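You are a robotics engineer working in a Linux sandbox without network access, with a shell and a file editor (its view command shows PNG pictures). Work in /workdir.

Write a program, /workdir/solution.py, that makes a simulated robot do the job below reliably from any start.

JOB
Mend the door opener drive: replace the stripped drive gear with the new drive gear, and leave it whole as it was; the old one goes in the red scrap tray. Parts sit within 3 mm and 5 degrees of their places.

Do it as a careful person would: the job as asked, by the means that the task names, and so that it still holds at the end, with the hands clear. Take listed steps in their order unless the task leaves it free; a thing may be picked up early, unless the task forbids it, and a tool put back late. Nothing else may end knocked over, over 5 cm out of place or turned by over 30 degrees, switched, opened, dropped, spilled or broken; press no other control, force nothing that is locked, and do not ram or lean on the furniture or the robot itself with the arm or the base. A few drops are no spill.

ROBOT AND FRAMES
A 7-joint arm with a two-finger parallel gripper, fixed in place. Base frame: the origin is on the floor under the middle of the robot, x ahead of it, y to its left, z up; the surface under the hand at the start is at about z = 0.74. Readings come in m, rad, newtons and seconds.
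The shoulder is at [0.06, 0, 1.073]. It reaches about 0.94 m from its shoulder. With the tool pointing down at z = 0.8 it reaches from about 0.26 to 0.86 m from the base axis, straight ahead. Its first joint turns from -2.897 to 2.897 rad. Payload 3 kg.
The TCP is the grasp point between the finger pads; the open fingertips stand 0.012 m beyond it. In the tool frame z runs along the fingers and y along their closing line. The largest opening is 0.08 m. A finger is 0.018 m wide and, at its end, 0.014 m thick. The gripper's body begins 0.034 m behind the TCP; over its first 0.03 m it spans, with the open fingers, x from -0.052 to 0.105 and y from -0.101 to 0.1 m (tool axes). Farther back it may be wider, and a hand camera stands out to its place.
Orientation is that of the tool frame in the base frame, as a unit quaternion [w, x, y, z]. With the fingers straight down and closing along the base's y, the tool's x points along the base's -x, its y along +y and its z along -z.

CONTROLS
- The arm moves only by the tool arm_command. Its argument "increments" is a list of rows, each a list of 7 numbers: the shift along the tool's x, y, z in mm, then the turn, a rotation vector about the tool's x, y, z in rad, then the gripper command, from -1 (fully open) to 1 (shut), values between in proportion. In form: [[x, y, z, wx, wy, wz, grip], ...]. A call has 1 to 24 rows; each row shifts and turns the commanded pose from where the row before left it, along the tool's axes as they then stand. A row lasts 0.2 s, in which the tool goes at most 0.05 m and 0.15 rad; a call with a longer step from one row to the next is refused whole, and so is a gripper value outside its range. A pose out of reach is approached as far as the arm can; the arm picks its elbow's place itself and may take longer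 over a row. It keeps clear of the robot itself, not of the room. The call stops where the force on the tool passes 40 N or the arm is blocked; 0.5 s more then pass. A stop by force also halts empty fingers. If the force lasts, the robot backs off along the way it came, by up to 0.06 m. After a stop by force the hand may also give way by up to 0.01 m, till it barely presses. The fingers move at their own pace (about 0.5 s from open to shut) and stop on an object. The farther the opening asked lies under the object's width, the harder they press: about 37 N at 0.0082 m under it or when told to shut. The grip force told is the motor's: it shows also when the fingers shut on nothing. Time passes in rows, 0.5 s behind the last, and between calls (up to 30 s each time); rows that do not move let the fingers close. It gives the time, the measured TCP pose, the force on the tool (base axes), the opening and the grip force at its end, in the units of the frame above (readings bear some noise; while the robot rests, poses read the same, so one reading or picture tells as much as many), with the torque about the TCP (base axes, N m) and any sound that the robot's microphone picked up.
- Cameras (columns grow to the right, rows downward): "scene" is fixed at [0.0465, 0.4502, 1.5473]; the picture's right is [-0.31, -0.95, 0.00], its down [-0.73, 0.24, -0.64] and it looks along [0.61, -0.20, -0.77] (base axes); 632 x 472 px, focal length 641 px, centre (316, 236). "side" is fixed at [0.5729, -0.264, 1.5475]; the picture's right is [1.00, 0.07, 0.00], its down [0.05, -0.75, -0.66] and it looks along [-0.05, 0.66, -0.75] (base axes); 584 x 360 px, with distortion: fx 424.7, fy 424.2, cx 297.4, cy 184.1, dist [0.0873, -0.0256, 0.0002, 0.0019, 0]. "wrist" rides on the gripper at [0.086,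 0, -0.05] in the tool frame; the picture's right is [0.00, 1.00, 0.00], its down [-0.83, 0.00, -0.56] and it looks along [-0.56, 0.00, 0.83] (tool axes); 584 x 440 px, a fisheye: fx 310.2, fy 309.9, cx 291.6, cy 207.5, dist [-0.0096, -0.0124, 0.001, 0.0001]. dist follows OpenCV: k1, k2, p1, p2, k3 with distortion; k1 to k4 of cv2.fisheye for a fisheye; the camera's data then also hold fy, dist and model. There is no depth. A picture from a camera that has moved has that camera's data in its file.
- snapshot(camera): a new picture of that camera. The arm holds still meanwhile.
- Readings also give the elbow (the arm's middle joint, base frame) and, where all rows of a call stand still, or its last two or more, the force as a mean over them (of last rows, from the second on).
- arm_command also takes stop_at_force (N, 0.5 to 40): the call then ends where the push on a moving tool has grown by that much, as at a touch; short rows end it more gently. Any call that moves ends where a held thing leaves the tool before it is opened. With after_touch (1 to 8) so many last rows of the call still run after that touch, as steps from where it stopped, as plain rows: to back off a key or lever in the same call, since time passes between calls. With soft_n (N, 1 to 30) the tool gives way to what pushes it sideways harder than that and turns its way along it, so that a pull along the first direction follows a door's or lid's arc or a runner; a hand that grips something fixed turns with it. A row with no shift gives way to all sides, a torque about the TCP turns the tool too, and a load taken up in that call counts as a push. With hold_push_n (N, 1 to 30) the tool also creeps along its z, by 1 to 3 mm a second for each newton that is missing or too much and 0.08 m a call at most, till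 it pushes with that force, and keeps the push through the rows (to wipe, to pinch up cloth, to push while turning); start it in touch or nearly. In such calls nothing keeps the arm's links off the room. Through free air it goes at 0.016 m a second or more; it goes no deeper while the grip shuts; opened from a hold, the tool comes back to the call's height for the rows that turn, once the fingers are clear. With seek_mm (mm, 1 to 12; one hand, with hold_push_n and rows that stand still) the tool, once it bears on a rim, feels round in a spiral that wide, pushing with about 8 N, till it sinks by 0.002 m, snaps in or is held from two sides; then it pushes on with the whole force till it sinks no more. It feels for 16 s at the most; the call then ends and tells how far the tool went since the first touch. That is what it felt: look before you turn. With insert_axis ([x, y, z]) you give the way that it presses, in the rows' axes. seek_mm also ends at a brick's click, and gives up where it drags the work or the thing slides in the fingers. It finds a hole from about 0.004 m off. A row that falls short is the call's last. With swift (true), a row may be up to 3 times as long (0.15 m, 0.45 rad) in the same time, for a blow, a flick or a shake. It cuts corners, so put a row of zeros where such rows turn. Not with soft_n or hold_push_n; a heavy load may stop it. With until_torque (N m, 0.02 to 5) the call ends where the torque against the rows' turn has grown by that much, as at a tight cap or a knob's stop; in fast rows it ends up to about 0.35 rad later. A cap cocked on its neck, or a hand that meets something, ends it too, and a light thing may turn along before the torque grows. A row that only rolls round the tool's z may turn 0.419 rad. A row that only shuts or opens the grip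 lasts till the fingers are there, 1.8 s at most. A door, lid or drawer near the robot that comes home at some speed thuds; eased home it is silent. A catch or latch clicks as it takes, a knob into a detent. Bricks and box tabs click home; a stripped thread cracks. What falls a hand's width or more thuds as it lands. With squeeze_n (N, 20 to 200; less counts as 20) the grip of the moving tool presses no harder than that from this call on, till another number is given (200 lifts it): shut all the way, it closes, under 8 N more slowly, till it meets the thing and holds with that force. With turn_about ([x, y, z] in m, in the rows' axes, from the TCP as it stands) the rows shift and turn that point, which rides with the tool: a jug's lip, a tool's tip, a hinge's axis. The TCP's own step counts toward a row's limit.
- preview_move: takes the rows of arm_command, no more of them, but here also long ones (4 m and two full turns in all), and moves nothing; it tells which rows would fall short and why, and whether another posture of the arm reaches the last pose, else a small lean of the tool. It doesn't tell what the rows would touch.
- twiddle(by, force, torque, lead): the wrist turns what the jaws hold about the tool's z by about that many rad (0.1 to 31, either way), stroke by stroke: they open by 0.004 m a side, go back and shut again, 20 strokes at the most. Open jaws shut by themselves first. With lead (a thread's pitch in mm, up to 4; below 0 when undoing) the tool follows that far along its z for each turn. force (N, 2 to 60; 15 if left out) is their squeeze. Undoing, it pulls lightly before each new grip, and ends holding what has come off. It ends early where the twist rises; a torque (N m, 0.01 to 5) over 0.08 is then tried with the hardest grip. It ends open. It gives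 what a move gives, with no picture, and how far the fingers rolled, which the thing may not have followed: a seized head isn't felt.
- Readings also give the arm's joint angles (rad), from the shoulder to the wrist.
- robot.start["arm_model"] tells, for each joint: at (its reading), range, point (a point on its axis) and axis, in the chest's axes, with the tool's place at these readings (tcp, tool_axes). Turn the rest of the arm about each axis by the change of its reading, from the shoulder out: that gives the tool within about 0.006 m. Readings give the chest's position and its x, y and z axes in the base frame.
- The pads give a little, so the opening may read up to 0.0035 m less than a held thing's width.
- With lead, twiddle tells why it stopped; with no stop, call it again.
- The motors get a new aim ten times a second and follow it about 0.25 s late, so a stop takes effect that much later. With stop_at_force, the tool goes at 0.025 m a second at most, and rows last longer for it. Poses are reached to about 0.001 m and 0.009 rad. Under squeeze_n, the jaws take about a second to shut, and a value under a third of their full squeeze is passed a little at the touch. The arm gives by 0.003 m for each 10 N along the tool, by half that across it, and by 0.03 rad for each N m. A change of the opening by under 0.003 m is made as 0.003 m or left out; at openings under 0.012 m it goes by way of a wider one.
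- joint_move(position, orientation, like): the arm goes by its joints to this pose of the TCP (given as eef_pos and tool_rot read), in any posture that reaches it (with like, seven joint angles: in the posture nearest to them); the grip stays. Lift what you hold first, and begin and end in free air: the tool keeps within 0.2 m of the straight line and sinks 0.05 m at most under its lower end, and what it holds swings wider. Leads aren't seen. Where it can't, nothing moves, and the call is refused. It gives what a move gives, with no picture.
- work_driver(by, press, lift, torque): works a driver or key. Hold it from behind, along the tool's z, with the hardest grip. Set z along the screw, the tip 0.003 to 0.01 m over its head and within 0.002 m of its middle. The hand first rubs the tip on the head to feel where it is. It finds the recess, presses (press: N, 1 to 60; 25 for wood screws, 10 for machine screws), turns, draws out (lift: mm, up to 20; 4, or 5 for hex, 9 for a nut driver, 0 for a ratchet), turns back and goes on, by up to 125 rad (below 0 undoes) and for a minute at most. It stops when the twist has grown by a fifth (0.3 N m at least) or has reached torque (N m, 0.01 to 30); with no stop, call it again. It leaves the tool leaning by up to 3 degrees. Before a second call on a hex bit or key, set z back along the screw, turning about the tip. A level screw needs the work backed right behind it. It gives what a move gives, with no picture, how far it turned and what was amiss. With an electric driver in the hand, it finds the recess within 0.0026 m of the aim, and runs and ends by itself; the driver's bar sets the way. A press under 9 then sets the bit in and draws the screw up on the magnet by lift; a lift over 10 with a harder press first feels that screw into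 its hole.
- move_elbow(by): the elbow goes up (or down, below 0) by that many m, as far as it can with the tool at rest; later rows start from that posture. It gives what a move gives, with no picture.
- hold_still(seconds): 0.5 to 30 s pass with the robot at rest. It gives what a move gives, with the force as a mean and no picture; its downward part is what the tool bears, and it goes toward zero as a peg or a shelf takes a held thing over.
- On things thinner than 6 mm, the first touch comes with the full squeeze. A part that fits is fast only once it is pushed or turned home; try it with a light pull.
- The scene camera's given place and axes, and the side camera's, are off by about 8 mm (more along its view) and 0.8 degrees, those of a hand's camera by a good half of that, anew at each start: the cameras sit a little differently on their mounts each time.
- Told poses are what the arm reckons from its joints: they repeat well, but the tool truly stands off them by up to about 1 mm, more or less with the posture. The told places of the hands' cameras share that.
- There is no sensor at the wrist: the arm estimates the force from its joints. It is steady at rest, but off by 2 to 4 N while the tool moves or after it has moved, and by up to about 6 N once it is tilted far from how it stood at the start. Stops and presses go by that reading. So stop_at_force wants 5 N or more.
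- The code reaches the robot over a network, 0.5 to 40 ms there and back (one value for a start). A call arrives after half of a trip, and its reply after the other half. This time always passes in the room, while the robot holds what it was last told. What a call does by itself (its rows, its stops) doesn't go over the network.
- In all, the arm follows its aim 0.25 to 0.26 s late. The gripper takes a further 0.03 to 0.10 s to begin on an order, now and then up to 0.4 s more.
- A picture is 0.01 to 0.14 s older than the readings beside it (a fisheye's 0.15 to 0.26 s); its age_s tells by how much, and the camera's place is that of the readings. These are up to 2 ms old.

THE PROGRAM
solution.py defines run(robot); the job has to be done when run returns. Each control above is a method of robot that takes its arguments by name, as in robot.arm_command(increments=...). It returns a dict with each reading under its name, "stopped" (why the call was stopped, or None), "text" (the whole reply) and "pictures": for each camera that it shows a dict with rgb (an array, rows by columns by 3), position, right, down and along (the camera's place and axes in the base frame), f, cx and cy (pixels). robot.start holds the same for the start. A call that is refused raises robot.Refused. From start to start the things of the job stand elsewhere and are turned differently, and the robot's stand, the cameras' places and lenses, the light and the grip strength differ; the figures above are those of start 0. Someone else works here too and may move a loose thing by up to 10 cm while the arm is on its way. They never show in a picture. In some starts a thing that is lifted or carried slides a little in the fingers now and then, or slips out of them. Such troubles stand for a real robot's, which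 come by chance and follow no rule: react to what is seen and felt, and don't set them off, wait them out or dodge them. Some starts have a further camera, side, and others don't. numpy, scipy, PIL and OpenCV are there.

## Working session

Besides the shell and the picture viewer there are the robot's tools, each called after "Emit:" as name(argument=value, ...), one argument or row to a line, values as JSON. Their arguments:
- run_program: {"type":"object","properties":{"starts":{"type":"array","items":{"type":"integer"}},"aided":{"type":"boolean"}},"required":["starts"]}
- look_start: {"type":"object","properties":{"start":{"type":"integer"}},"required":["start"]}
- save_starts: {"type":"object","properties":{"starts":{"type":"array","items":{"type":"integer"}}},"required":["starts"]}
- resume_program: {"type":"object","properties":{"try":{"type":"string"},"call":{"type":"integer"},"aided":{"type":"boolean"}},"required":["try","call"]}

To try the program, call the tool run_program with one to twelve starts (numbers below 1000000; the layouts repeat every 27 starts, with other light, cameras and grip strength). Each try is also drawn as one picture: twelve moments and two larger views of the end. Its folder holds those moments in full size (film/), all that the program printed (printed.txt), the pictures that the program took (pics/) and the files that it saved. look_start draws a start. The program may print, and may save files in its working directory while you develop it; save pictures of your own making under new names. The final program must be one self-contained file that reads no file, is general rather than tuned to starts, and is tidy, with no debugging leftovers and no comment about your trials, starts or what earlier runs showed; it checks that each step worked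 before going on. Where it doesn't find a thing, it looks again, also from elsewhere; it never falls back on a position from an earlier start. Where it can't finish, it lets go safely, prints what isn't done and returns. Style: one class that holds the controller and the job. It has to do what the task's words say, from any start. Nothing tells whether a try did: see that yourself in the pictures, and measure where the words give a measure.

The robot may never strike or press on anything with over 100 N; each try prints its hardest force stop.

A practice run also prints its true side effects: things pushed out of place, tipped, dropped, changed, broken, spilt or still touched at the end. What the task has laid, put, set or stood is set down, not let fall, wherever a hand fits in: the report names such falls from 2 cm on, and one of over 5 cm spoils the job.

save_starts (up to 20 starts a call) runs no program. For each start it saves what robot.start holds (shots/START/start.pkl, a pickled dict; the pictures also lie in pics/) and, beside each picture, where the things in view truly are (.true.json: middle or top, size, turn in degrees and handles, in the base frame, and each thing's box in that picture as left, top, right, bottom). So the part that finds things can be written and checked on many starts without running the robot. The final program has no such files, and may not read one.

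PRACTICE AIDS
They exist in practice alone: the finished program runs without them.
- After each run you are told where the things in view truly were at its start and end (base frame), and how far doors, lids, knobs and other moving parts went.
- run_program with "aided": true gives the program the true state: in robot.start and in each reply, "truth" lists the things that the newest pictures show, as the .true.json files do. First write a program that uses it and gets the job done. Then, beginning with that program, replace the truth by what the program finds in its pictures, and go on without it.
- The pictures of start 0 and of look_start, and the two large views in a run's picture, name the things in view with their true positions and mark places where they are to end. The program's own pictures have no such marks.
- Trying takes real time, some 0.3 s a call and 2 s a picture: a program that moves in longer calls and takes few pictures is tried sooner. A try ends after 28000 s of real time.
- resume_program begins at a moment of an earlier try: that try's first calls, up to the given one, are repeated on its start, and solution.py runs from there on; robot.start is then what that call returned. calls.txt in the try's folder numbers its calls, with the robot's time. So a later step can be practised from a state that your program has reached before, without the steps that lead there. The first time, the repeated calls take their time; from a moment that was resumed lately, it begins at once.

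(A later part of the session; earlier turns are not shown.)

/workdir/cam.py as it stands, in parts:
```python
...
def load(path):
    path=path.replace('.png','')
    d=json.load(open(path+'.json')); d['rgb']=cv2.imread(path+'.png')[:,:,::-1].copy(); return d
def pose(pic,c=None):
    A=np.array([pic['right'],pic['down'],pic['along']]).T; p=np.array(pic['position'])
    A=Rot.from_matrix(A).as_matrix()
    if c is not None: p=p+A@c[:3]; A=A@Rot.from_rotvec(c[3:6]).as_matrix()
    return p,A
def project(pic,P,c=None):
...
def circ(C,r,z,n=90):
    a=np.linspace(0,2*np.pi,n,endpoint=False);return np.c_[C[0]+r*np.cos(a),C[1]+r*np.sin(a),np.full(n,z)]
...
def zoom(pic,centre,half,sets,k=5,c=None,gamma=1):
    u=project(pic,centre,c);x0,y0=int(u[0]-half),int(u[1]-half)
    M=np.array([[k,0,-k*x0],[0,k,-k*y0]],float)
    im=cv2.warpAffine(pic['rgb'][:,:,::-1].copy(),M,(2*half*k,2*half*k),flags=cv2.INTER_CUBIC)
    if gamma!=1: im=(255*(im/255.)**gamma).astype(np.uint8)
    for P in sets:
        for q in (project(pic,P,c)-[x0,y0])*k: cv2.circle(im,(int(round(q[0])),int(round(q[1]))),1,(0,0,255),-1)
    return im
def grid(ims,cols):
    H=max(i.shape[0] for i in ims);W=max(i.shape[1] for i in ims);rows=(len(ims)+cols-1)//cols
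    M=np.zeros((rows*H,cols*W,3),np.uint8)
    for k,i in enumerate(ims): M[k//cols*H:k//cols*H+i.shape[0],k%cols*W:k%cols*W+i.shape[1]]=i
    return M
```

View /workdir/v/a.png

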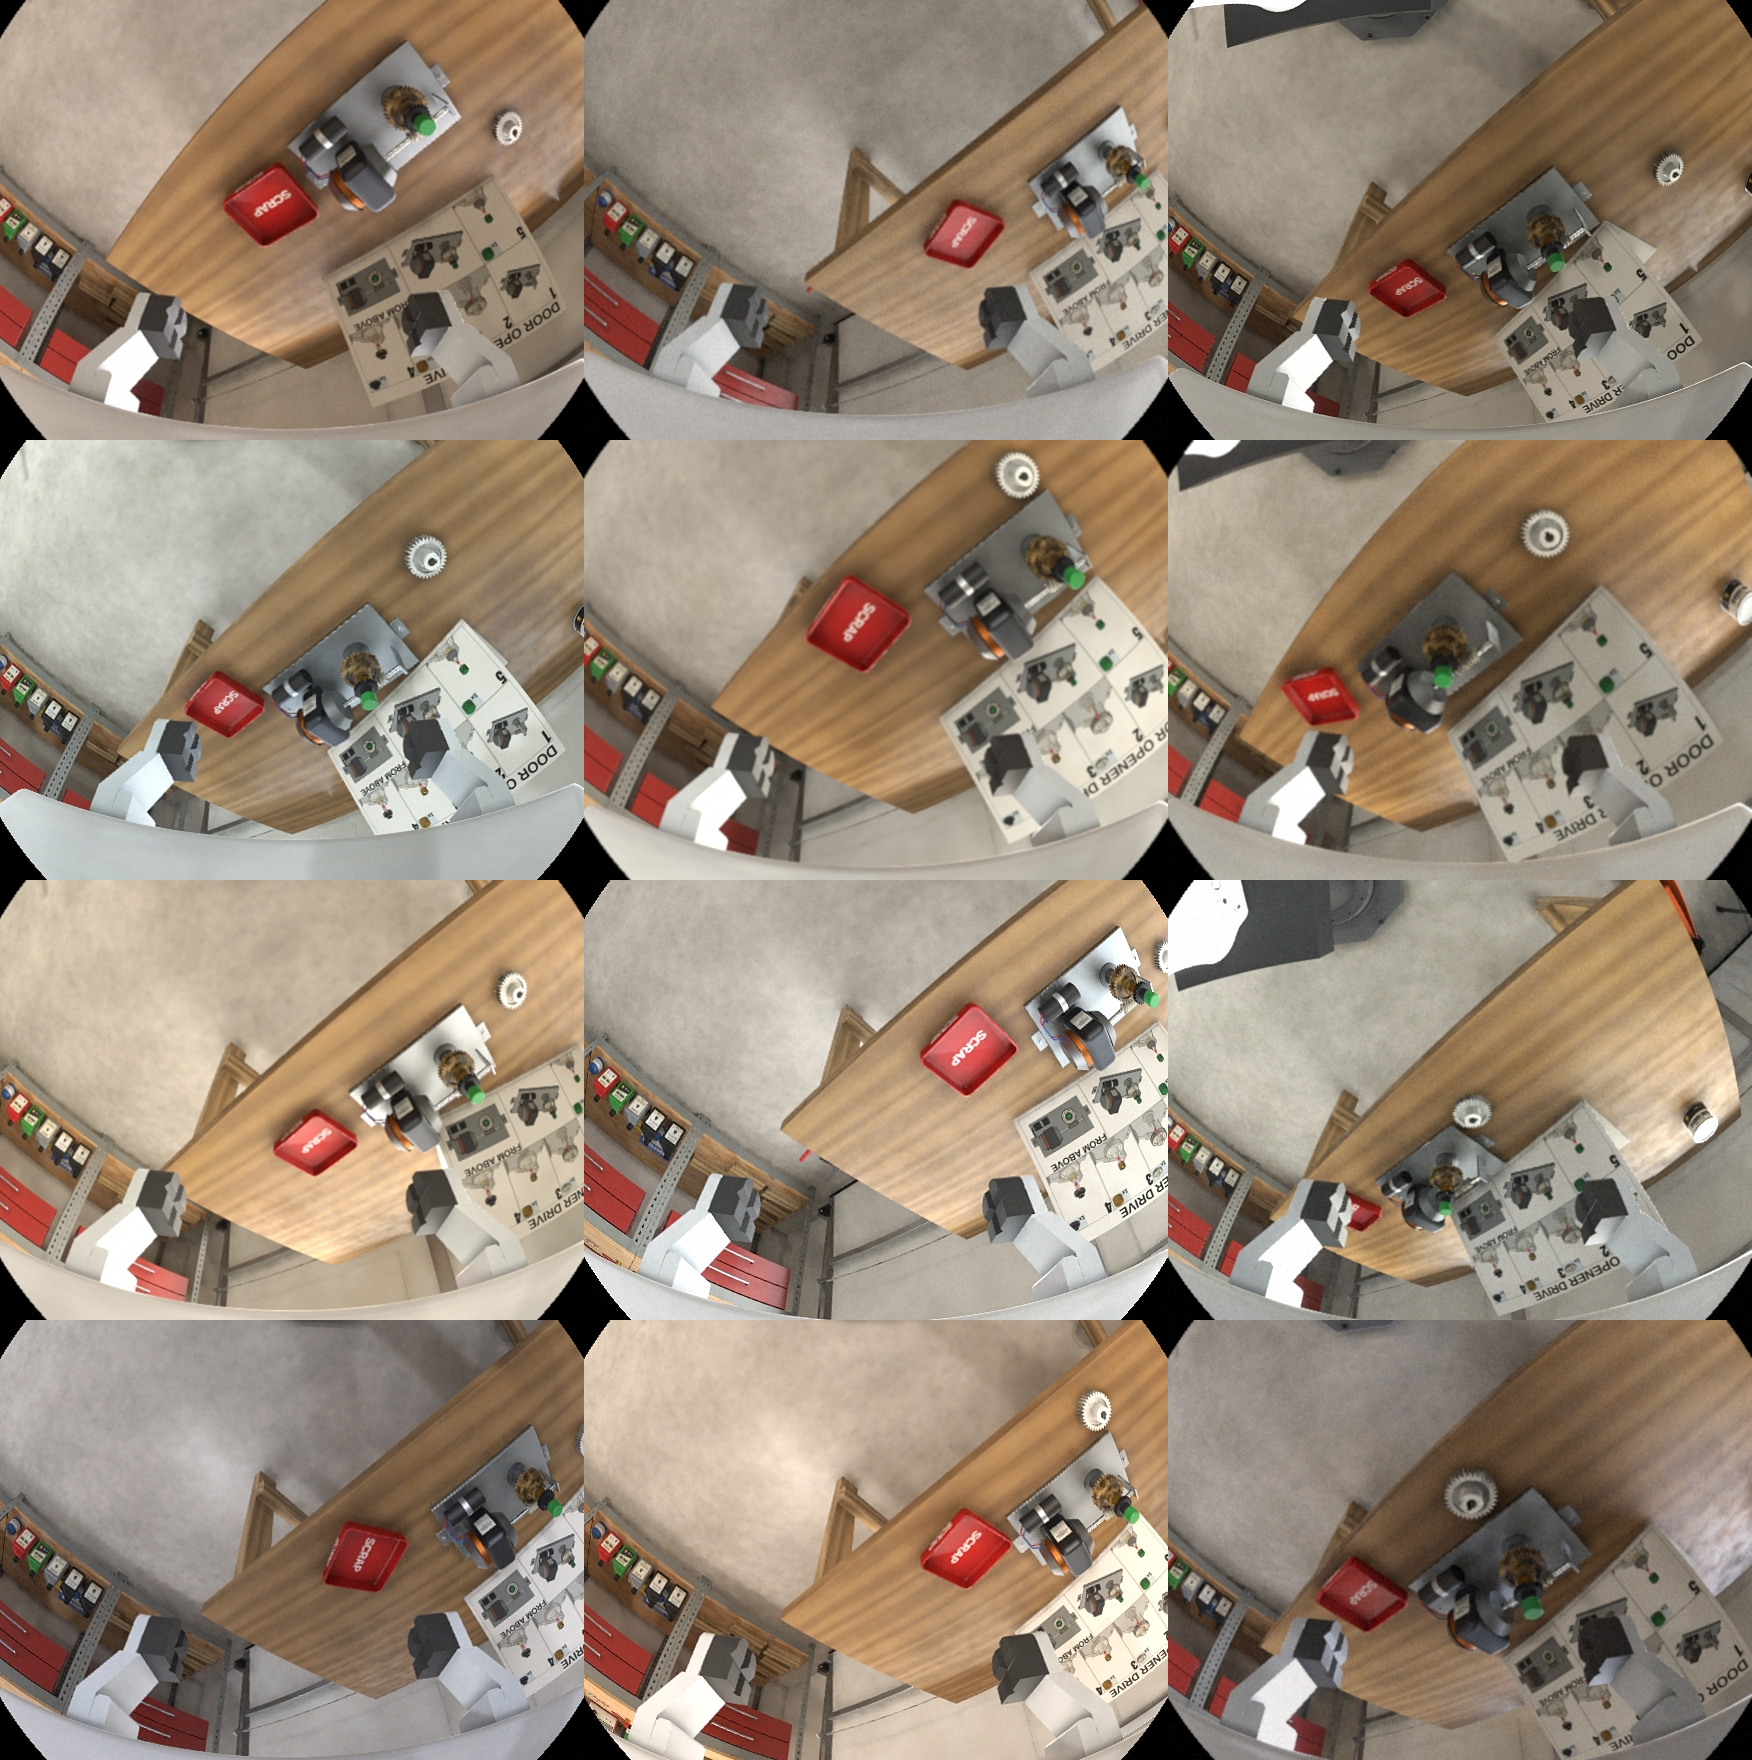

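```bash
cd /workdir; cat > t1.py <<'E'
from cam import *
from scipy.ndimage import map_coordinates
np.set_printoptions(precision=4,suppress=True,linewidth=200)
fs=['runs/003_start0/pics/%03d_wrist'%i for i in (0,2,4,7,9,12,14)]+sorted(glob.glob('runs/004_start0/pics/*_wrist.png'))[1:3]
pics=[load(f) for f in fs]
S=np.array([.495,.325,.878])
def greenness(rgb):
    f=rgb.astype(np.float32)+4; return (f[...,1]-np.maximum(f[...,0],f[...,2]))/f[...,1]
obs=[]
for pic in pics:
    g=greenness(pic['rgb']);m=(g>0.17).astype(np.uint8)
    n,l,st,ce=cv2.connectedComponentsWithStats(m);u=project(pic,S-[0,0,.008])
    k=min((i for i in range(1,n) if st[i,4]>60),key=lambda i:np.linalg.norm(ce[i]-u))
    pts=np.argwhere(l==k)[:,::-1].astype(float)
    a=np.linspace(0,2*np.pi,24,endpoint=False);D=np.c_[np.cos(a),np.sin(a)]
    obs.append((pts@D.T).max(0)+.3)
def model(C,r,h,ch):
    return np.vstack([circ(C,r,C[2]-h,60),circ(C,r,C[2]-ch,60),circ(C,r-ch,C[2],60)])
def res(x):
    return np.concatenate([(project(p,model(x[6:9],x[9],x[10],.001),x[:6])@D.T).max(0)-o for p,o in zip(pics,obs)])
r=least_squares(res,np.r_[np.zeros(6),S,.0113,.017],x_scale=1e-3,loss='soft_l1')
print(r.x*1000,np.std(r.fun)); print(r.fun.reshape(len(pics),-1).std(1))
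np.save('c0.npy',r.x[:6])
cv2.imwrite('v/a.png',grid([zoom(p,S-[0,0,.01],55,[model(r.x[6:9],r.x[9],r.x[10],.001)],5,r.x[:6]) for p in pics],3))
E
python3 t1.py
```

```text
[  0.7046  -1.337   -3.4616  -6.8393   3.868    5.7268 495.2916 325.76   873.9307  11.9702  16.3712] 1.8976963204822128
[0.3693 0.2968 1.602  1.1132 0.6342 1.9422 1.9067 1.1768 3.0074]
```

View /workdir/v/a.png

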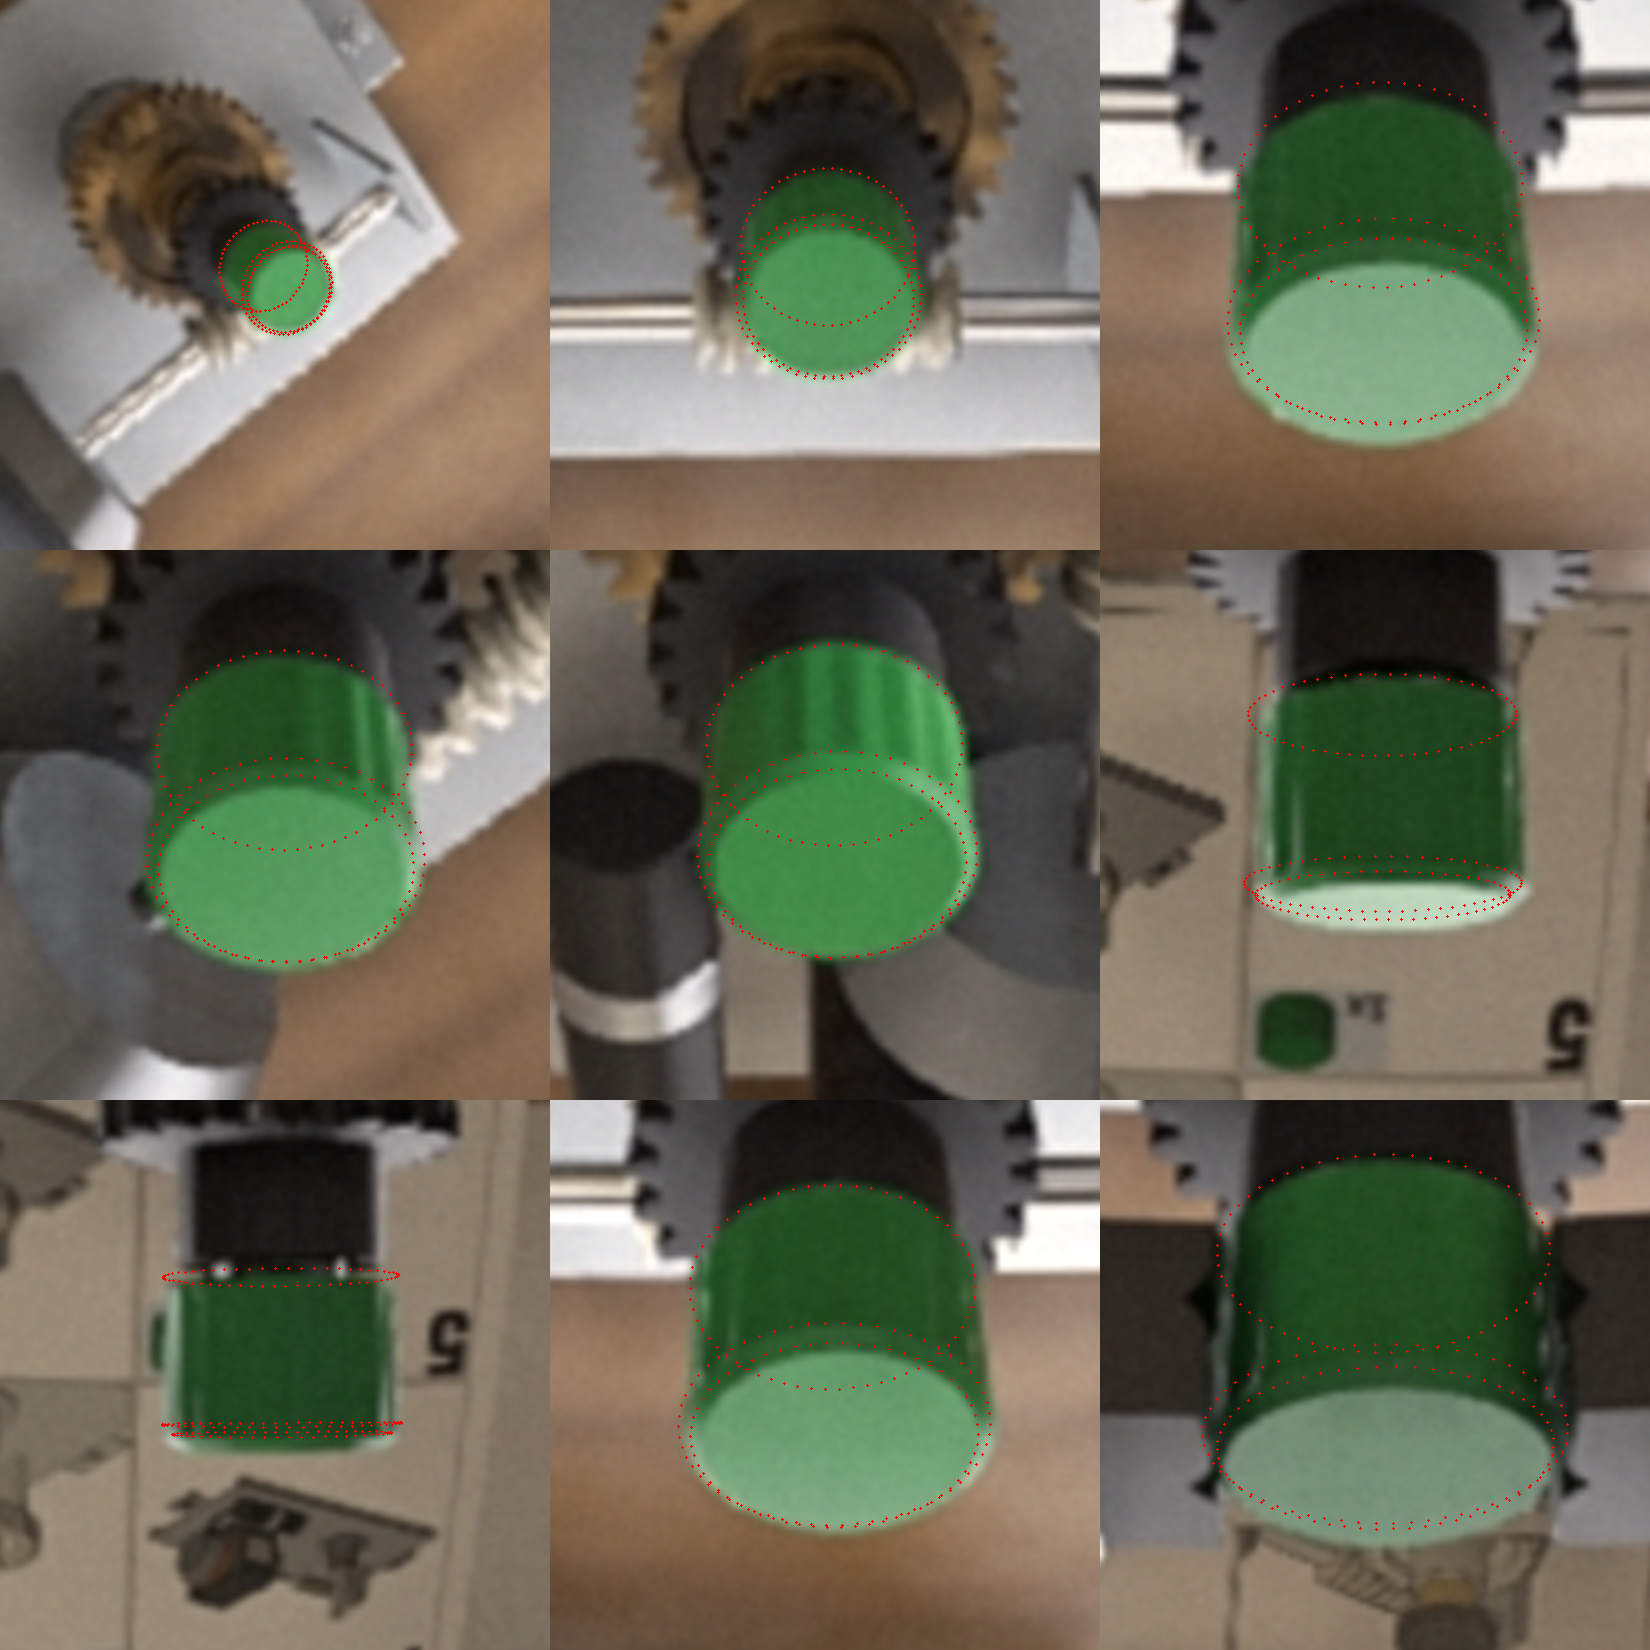

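```bash
cd /workdir; cat > edge.py <<'E'
from cam import *
from scipy.ndimage import map_coordinates
def outline(profile,eye,bore=None,n=48,skip=()):
    """visible edge points and tangents of a turned part at origin; profile = [(r,z)...] bottom to top"""
    prof=np.array(profile,float);a=np.arctan2(eye[1],eye[0])+np.linspace(0,2*np.pi,n,endpoint=False)
    ring=np.c_[np.cos(a),np.sin(a),0*a];tang=np.c_[-np.sin(a),np.cos(a),0*a]
    P=[];T=[]
    for i,(r,z) in enumerate(list(prof)+([(bore,prof[-1,1])] if bore else [])):
        if i in skip: continue
        P.append(ring*r+[0,0,z]);T.append(tang)
    for (r0,z0),(r1,z1) in zip(prof[:-1],prof[1:]):
        if abs(r0-r1)<1e-6 and np.hypot(*eye[:2])>r0*1.05:
            for sg in (-1,1):
                b=a[0]+sg*np.arccos(r0/np.hypot(*eye[:2]));z=np.linspace(z0,z1,10)[1:-1]
                P.append(np.c_[0*z+r0*np.cos(b),0*z+r0*np.sin(b),z]);T.append(np.tile([0,0,1.],(8,1)))
    P=np.vstack(P);T=np.vstack(T)
    d=eye-P;d/=np.linalg.norm(d,axis=1)[:,None]
    Q=P[:,None]+d[:,None]*np.arange(.0004,.05,.0006)[None,:,None]
    R=np.interp(Q[...,2],prof[:,1]+np.arange(len(prof))*1e-9,prof[:,0],left=0,right=0)
    vis=~(np.hypot(Q[...,0],Q[...,1])<R-1e-4).any(1)
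    return P[vis],T[vis]
def prep(pic):
    if 'lum' not in pic:
        pic['lum']=cv2.GaussianBlur(np.sqrt(pic['rgb'].astype(np.float32)+6),(0,0),.7)
    return pic['lum']
def sample(img,uv):
    uv=uv.astype(np.float32);sh=uv.shape[:-1];uv=uv.reshape(-1,sh[-1],2)
    return cv2.remap(img,uv[...,0],uv[...,1],cv2.INTER_LINEAR,borderMode=cv2.BORDER_REPLICATE).reshape(*sh,-1)
def edges(pic,P,T,c,L):
    uv=project(pic,P,c);t=project(pic,P+T*1e-4,c)-uv;t/=np.linalg.norm(t,axis=1)[:,None];nr=np.c_[t[:,1],-t[:,0]]
    s=np.arange(-L-1,L+1.01,.5)
    prof=sum(sample(prep(pic),uv[:,None]+nr[:,None]*s[None,:,None]+k*t[:,None]) for k in (-1,0,1))/3
    g=np.linalg.norm(prof[:,2:]-prof[:,:-2],axis=2);s=s[1:-1]
    peak=(g[:,1:-1]>=g[:,:-2])&(g[:,1:-1]>g[:,2:])
    sc=np.where(peak,g[:,1:-1],0)*np.exp(-.5*(s[1:-1]/(.7*L))**2);k=sc.argmax(1)+1;i=np.arange(len(k))
    a,b,cc=g[i,k-1],g[i,k],g[i,k+1];off=s[k]+.25*(a-cc)/np.minimum(a-2*b+cc,-1e-6)
    w=np.where(sc.max(1)>0,np.clip(b/.6,0,1),0);off=np.clip(off,-L,L)
    return uv+nr*off[:,None],nr,w
E
cat > t2.py <<'E'
from edge import *
np.set_printoptions(precision=4,suppress=True,linewidth=200)
fs=['runs/003_start0/pics/%03d_wrist'%i for i in (0,2,4,7,9,12,14)]+sorted(glob.glob('runs/004_start0/pics/*_wrist.png'))[1:3]
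pics=[load(f) for f in fs]
x=np.r_[0,-.0013,0,-.006,.004,.005,.495,.3253,.861,.0114,.0102,.0155,.017]
def prof(x): return [(x[9],0),(x[9],x[11]),(x[10],x[12])]
def warp(P,x0,x):
    P=P.copy();r=np.hypot(P[:,0],P[:,1]);top=P[:,2]>x0[12]-1e-6
    P[:,:2]*=np.where(top,x[10]/x0[10],x[9]/x0[9])[:,None];P[:,2]*=np.where(top,x[12]/x0[12],x[11]/x0[11]);return P
for L in (7,5,4,3,2,2,1.5):
    obs=[];x0=x.copy()
    for p in pics:
        P,T=outline(prof(x),pose(p,x[:6])[0]-x[6:9]);obs.append((P,*edges(p,P+x[6:9],T,x[:6],L)))
    def res(x): return np.concatenate([((project(p,warp(P,x0,x)+x[6:9],x[:6])-q)*n).sum(1)*w for p,(P,q,n,w) in zip(pics,obs)])
    r=least_squares(res,x,x_scale=1e-3,loss='cauchy',f_scale=L/4);x=r.x
    print(x*1000,np.median(abs(r.fun)))
np.save('c0.npy',x[:6])
cv2.imwrite('v/a.png',grid([zoom(p,x[6:9]+[0,0,.01],55,[o[0]+x[6:9]],5,x[:6]) for p,o in zip(pics,obs)],3))
E
python3 t2.py
```

```text
[  0.9209   6.4438  -2.3785  15.0419   4.7214  18.2265 495.1127 325.9446 864.7641  10.6342   9.9378  17.1289  17.8546] 0.9357367820429653
[  0.8727   8.2972  -6.1551  14.8706   3.9814  19.3155 495.221  325.8629 867.1749  10.6362  10.2542  18.2071  18.5572] 0.8043059945170519
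[  0.6832   8.6089  -9.7737   9.3794   4.0798  16.0497 495.2114 325.8379 869.3049  10.7352  10.5065  18.4253  18.4836] 0.7737174516428739
[  0.4366   8.7648 -13.2364   2.9221   4.8719  11.404  495.2213 325.8933 871.478   10.8362  10.6158  18.3798  18.3168] 0.6165166329151823
[  0.5493   8.9714 -13.8953   2.9423   3.6825  11.4548 495.1831 325.8589 872.1205  11.0877  10.5155 -66.8386  18.0705] 0.43094651104300163
[  0.6127   8.9832 -14.2061   2.1625   4.1191   9.8552 495.0521 325.8623 872.464   11.0589  10.5212 -66.8239  18.0585] 0.43532905648138176
[  0.8274   9.4183 -14.3265   3.6684   3.043   11.4547 495.0494 325.8453 872.7164  11.0405  10.4313 -66.7451  18.125 ] 0.28386054229022084
```

View /workdir/v/a.png

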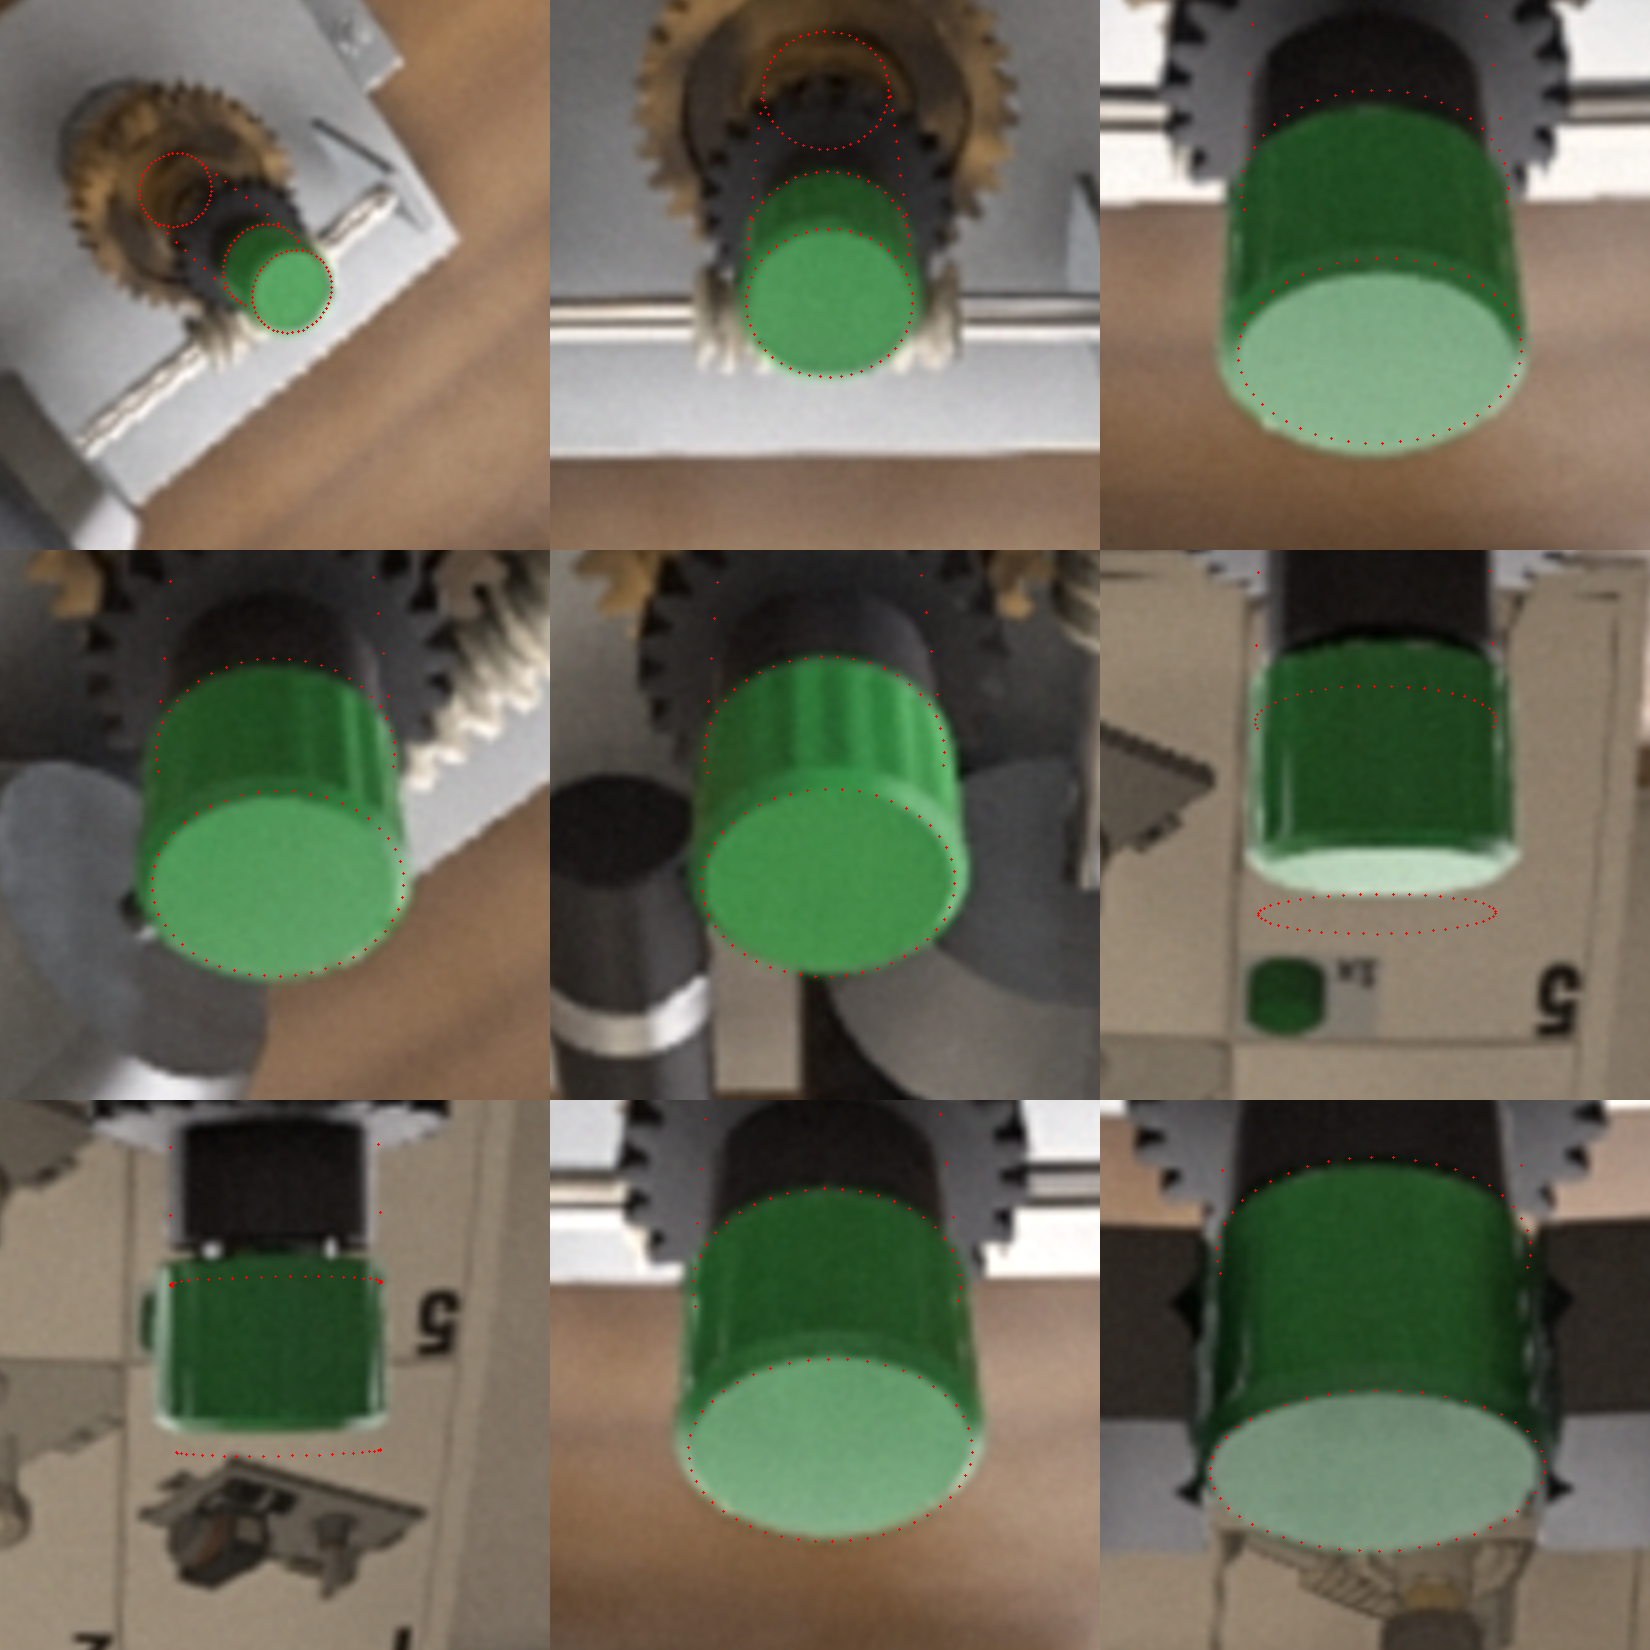

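```bash
cd /workdir; cat > t2.py <<'E'
from edge import *
np.set_printoptions(precision=4,suppress=True,linewidth=200)
fs=['runs/003_start0/pics/%03d_wrist'%i for i in (0,2,4,7,9,12,14)]+sorted(glob.glob('runs/004_start0/pics/*_wrist.png'))[1:3]
pics=[load(f) for f in fs]
S=np.array([.495,.325,.861])
sh=[.0114,.0102,.0155,.017]
def prof(x): return [(x[0],0),(x[0],x[2]),(x[1],x[3])]
obs=[]
for p in pics:
    P,T=outline(prof(sh),pose(p)[0]-S)
    uv=project(p,P+S);t=project(p,P+S+T*1e-4)-uv;t/=np.linalg.norm(t,axis=1)[:,None];nr=np.c_[t[:,1],-t[:,0]]
    best=[]
    for sc in (.94,.97,1,1.03,1.06):
        u=(uv-uv.mean(0))*sc+uv.mean(0)
        g=np.stack(np.meshgrid(np.arange(-14,14,.5),np.arange(-14,14,.5)),-1).reshape(-1,1,2)
        e=np.linalg.norm(sample(prep(p),u+g+nr*.7)-sample(prep(p),u+g-nr*.7),axis=-1)
        s=np.minimum(e,2).mean(1);best.append((s.max(),sc,g[s.argmax(),0],u+g[s.argmax()]))
    b=max(best,key=lambda b:b[0]);print(b[:3]);obs.append((P,b[3]))
r=least_squares(lambda x:np.concatenate([(project(p,P+x[6:9],x[:6])-u).ravel()/10 for p,(P,u) in zip(pics,obs)]+[x[:3]/.004,x[3:6]/.008]),np.r_[np.zeros(6),S],x_scale=1e-3)
print(r.x*1000,r.fun.std()*10)
x=np.r_[r.x,sh]
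def warp(P,x0,x):
    P=P.copy();r=np.hypot(P[:,0],P[:,1]);top=P[:,2]>x0[12]-1e-6
    P[:,:2]*=np.where(top,x[10]/x0[10],x[9]/x0[9])[:,None];P[:,2]*=np.where(top,x[12]/x0[12],x[11]/x0[11]);return P
for L in (2,2,1.5,1.5,1.5):
    obs=[];x0=x.copy()
    for p in pics:
        P,T=outline(prof(x[9:]),pose(p,x[:6])[0]-x[6:9]);obs.append((P,*edges(p,P+x[6:9],T,x[:6],L)))
    def res(x): return np.concatenate([((project(p,warp(P,x0,x)+x[6:9],x[:6])-q)*n).sum(1)*w for p,(P,q,n,w) in zip(pics,obs)])
    r=least_squares(res,x,x_scale=1e-3,loss='cauchy',f_scale=L/3);x=r.x
    print(x*1000,np.median(abs(r.fun)))
np.save('c0.npy',x[:6])
cv2.imwrite('v/a.png',grid([zoom(p,x[6:9]+[0,0,.01],45,[o[0]+x[6:9]],4,x[:6]) for p,o in zip(pics,obs)],3))
E
python3 t2.py
```

```text
(np.float32(1.7410438), 1, array([-3., -1.]))
(np.float32(1.3548825), 1, array([-2.,  0.]))
(np.float32(1.5173782), 0.97, array([-2., -3.]))
(np.float32(1.329823), 1, array([-1.5, -4. ]))
(np.float32(1.3833373), 1, array([-1. , -6.5]))
(np.float32(1.5400251), 0.97, array([ 0. , -7.5]))
(np.float32(1.5219538), 0.94, array([-0.5, -8.5]))
(np.float32(1.414633), 1, array([-1. , -6.5]))
(np.float32(1.4129559), 1, array([-0.5, -8.5]))
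[  0.7235  -0.8267  -0.5225   0.0778   4.7634   4.6442 495.0257 326.0963 856.7843] 0.9865253353570081
[  0.6289  -0.4898  -1.2667  -0.5729   4.7659   7.5137 495.2223 325.996  857.2803  11.63    10.4646  15.5466  17.0119] 0.4083557558690149
[  0.5498  -0.537   -1.292   -0.9694   5.142    7.2609 495.2432 325.9736 857.3174  11.6812  10.5175  15.5012  16.9994] 0.3753982145806175
[  0.5782  -0.3768  -1.1588  -0.0608   4.8245   8.1725 495.2486 325.9352 857.3052  11.6859  10.4988  15.4874  16.9929] 0.3259327423413278
[  0.589   -0.3213  -1.1755   0.1018   4.7571   8.2792 495.2545 325.9338 857.3257  11.6798  10.4925  15.5033  17.0107] 0.3266756717864774
[  0.5919  -0.3001  -1.1552   0.2189   4.7137   8.3684 495.2574 325.9286 857.3115  11.6754  10.4863  15.5102  17.0204] 0.32387002865583725
```

View /workdir/v/a.png

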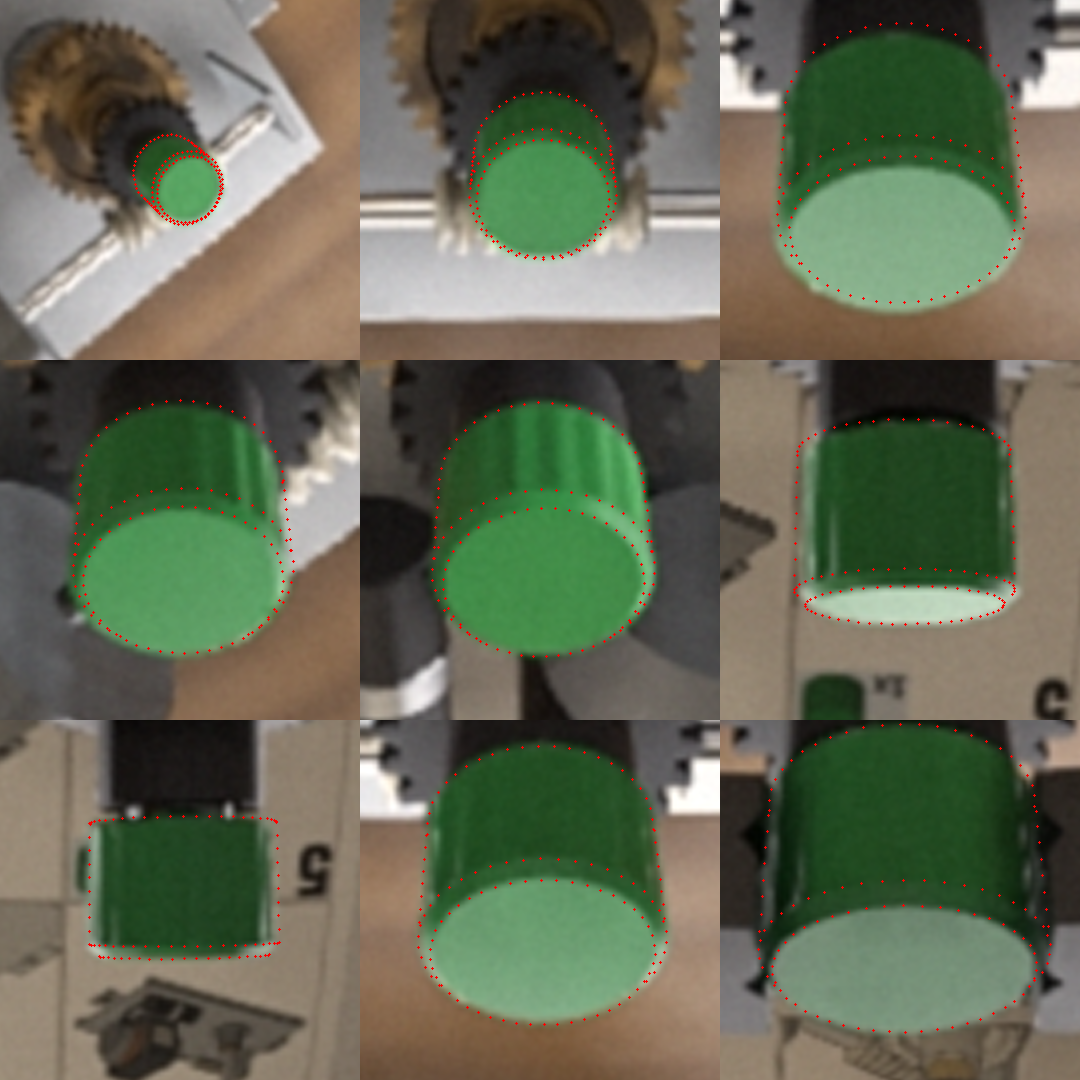

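```bash
cd /workdir; cat > t3.py <<'E'
from edge import *
c=np.load('c0.npy');S=np.array([.4952,.3256,-.0035]);u=hd(-45);n=hd(45);z=np.array([0,0,1.])
def box(u0,u1,n0,n1,z0,z1,O=S,u=u,n=n):
    out=[];t=np.linspace(0,1,25)
    for a in (0,1):
        for b in (0,1):
            out+= [np.c_[t,0*t+a,0*t+b],np.c_[0*t+a,t,0*t+b],np.c_[0*t+a,0*t+b,t]]
    Q=np.vstack(out)*[u1-u0,n1-n0,z1-z0]+[u0,n0,z0]
    return O+Q@np.array([u,n,z])
sets=[box(-.06,.18,-.055,.075,.74,.755),box(.085,.14,-.005,.08,.755,.845),box(.10,.165,-.048,-.016,.755,.787),box(-.052,-.049,.025,.05,.755,.812),box(-.022,.022,.029,.047,.789,.807)]
L=np.array([.827,.455,-.0035]);sets.append(box(-.21,.21,-.0965,.0965,.74,1.005,L,hd(-52),hd(38)))
ims=[]
for f in ['runs/003_start0/pics/002_wrist','runs/003_start0/pics/009_wrist','runs/003_start0/pics/014_wrist','runs/006_start0/pics/100_wrist','runs/003_start0/pics/018_wrist','runs/006_start0/pics/142_wrist']:
    p=load(f);im=cv2.resize(p['rgb'][:,:,::-1],None,fx=1.6,fy=1.6)
    for P,col in zip(sets,[(0,0,255),(0,255,0),(255,0,0),(0,255,255),(255,0,255),(255,255,0)]):
        for q in project(p,P,c)*1.6: cv2.circle(im,(int(q[0]),int(q[1])),1,col,-1)
    ims.append(im)
cv2.imwrite('v/a.png',grid(ims,2))
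E
python3 t3.py
```

```text
(no output)
```

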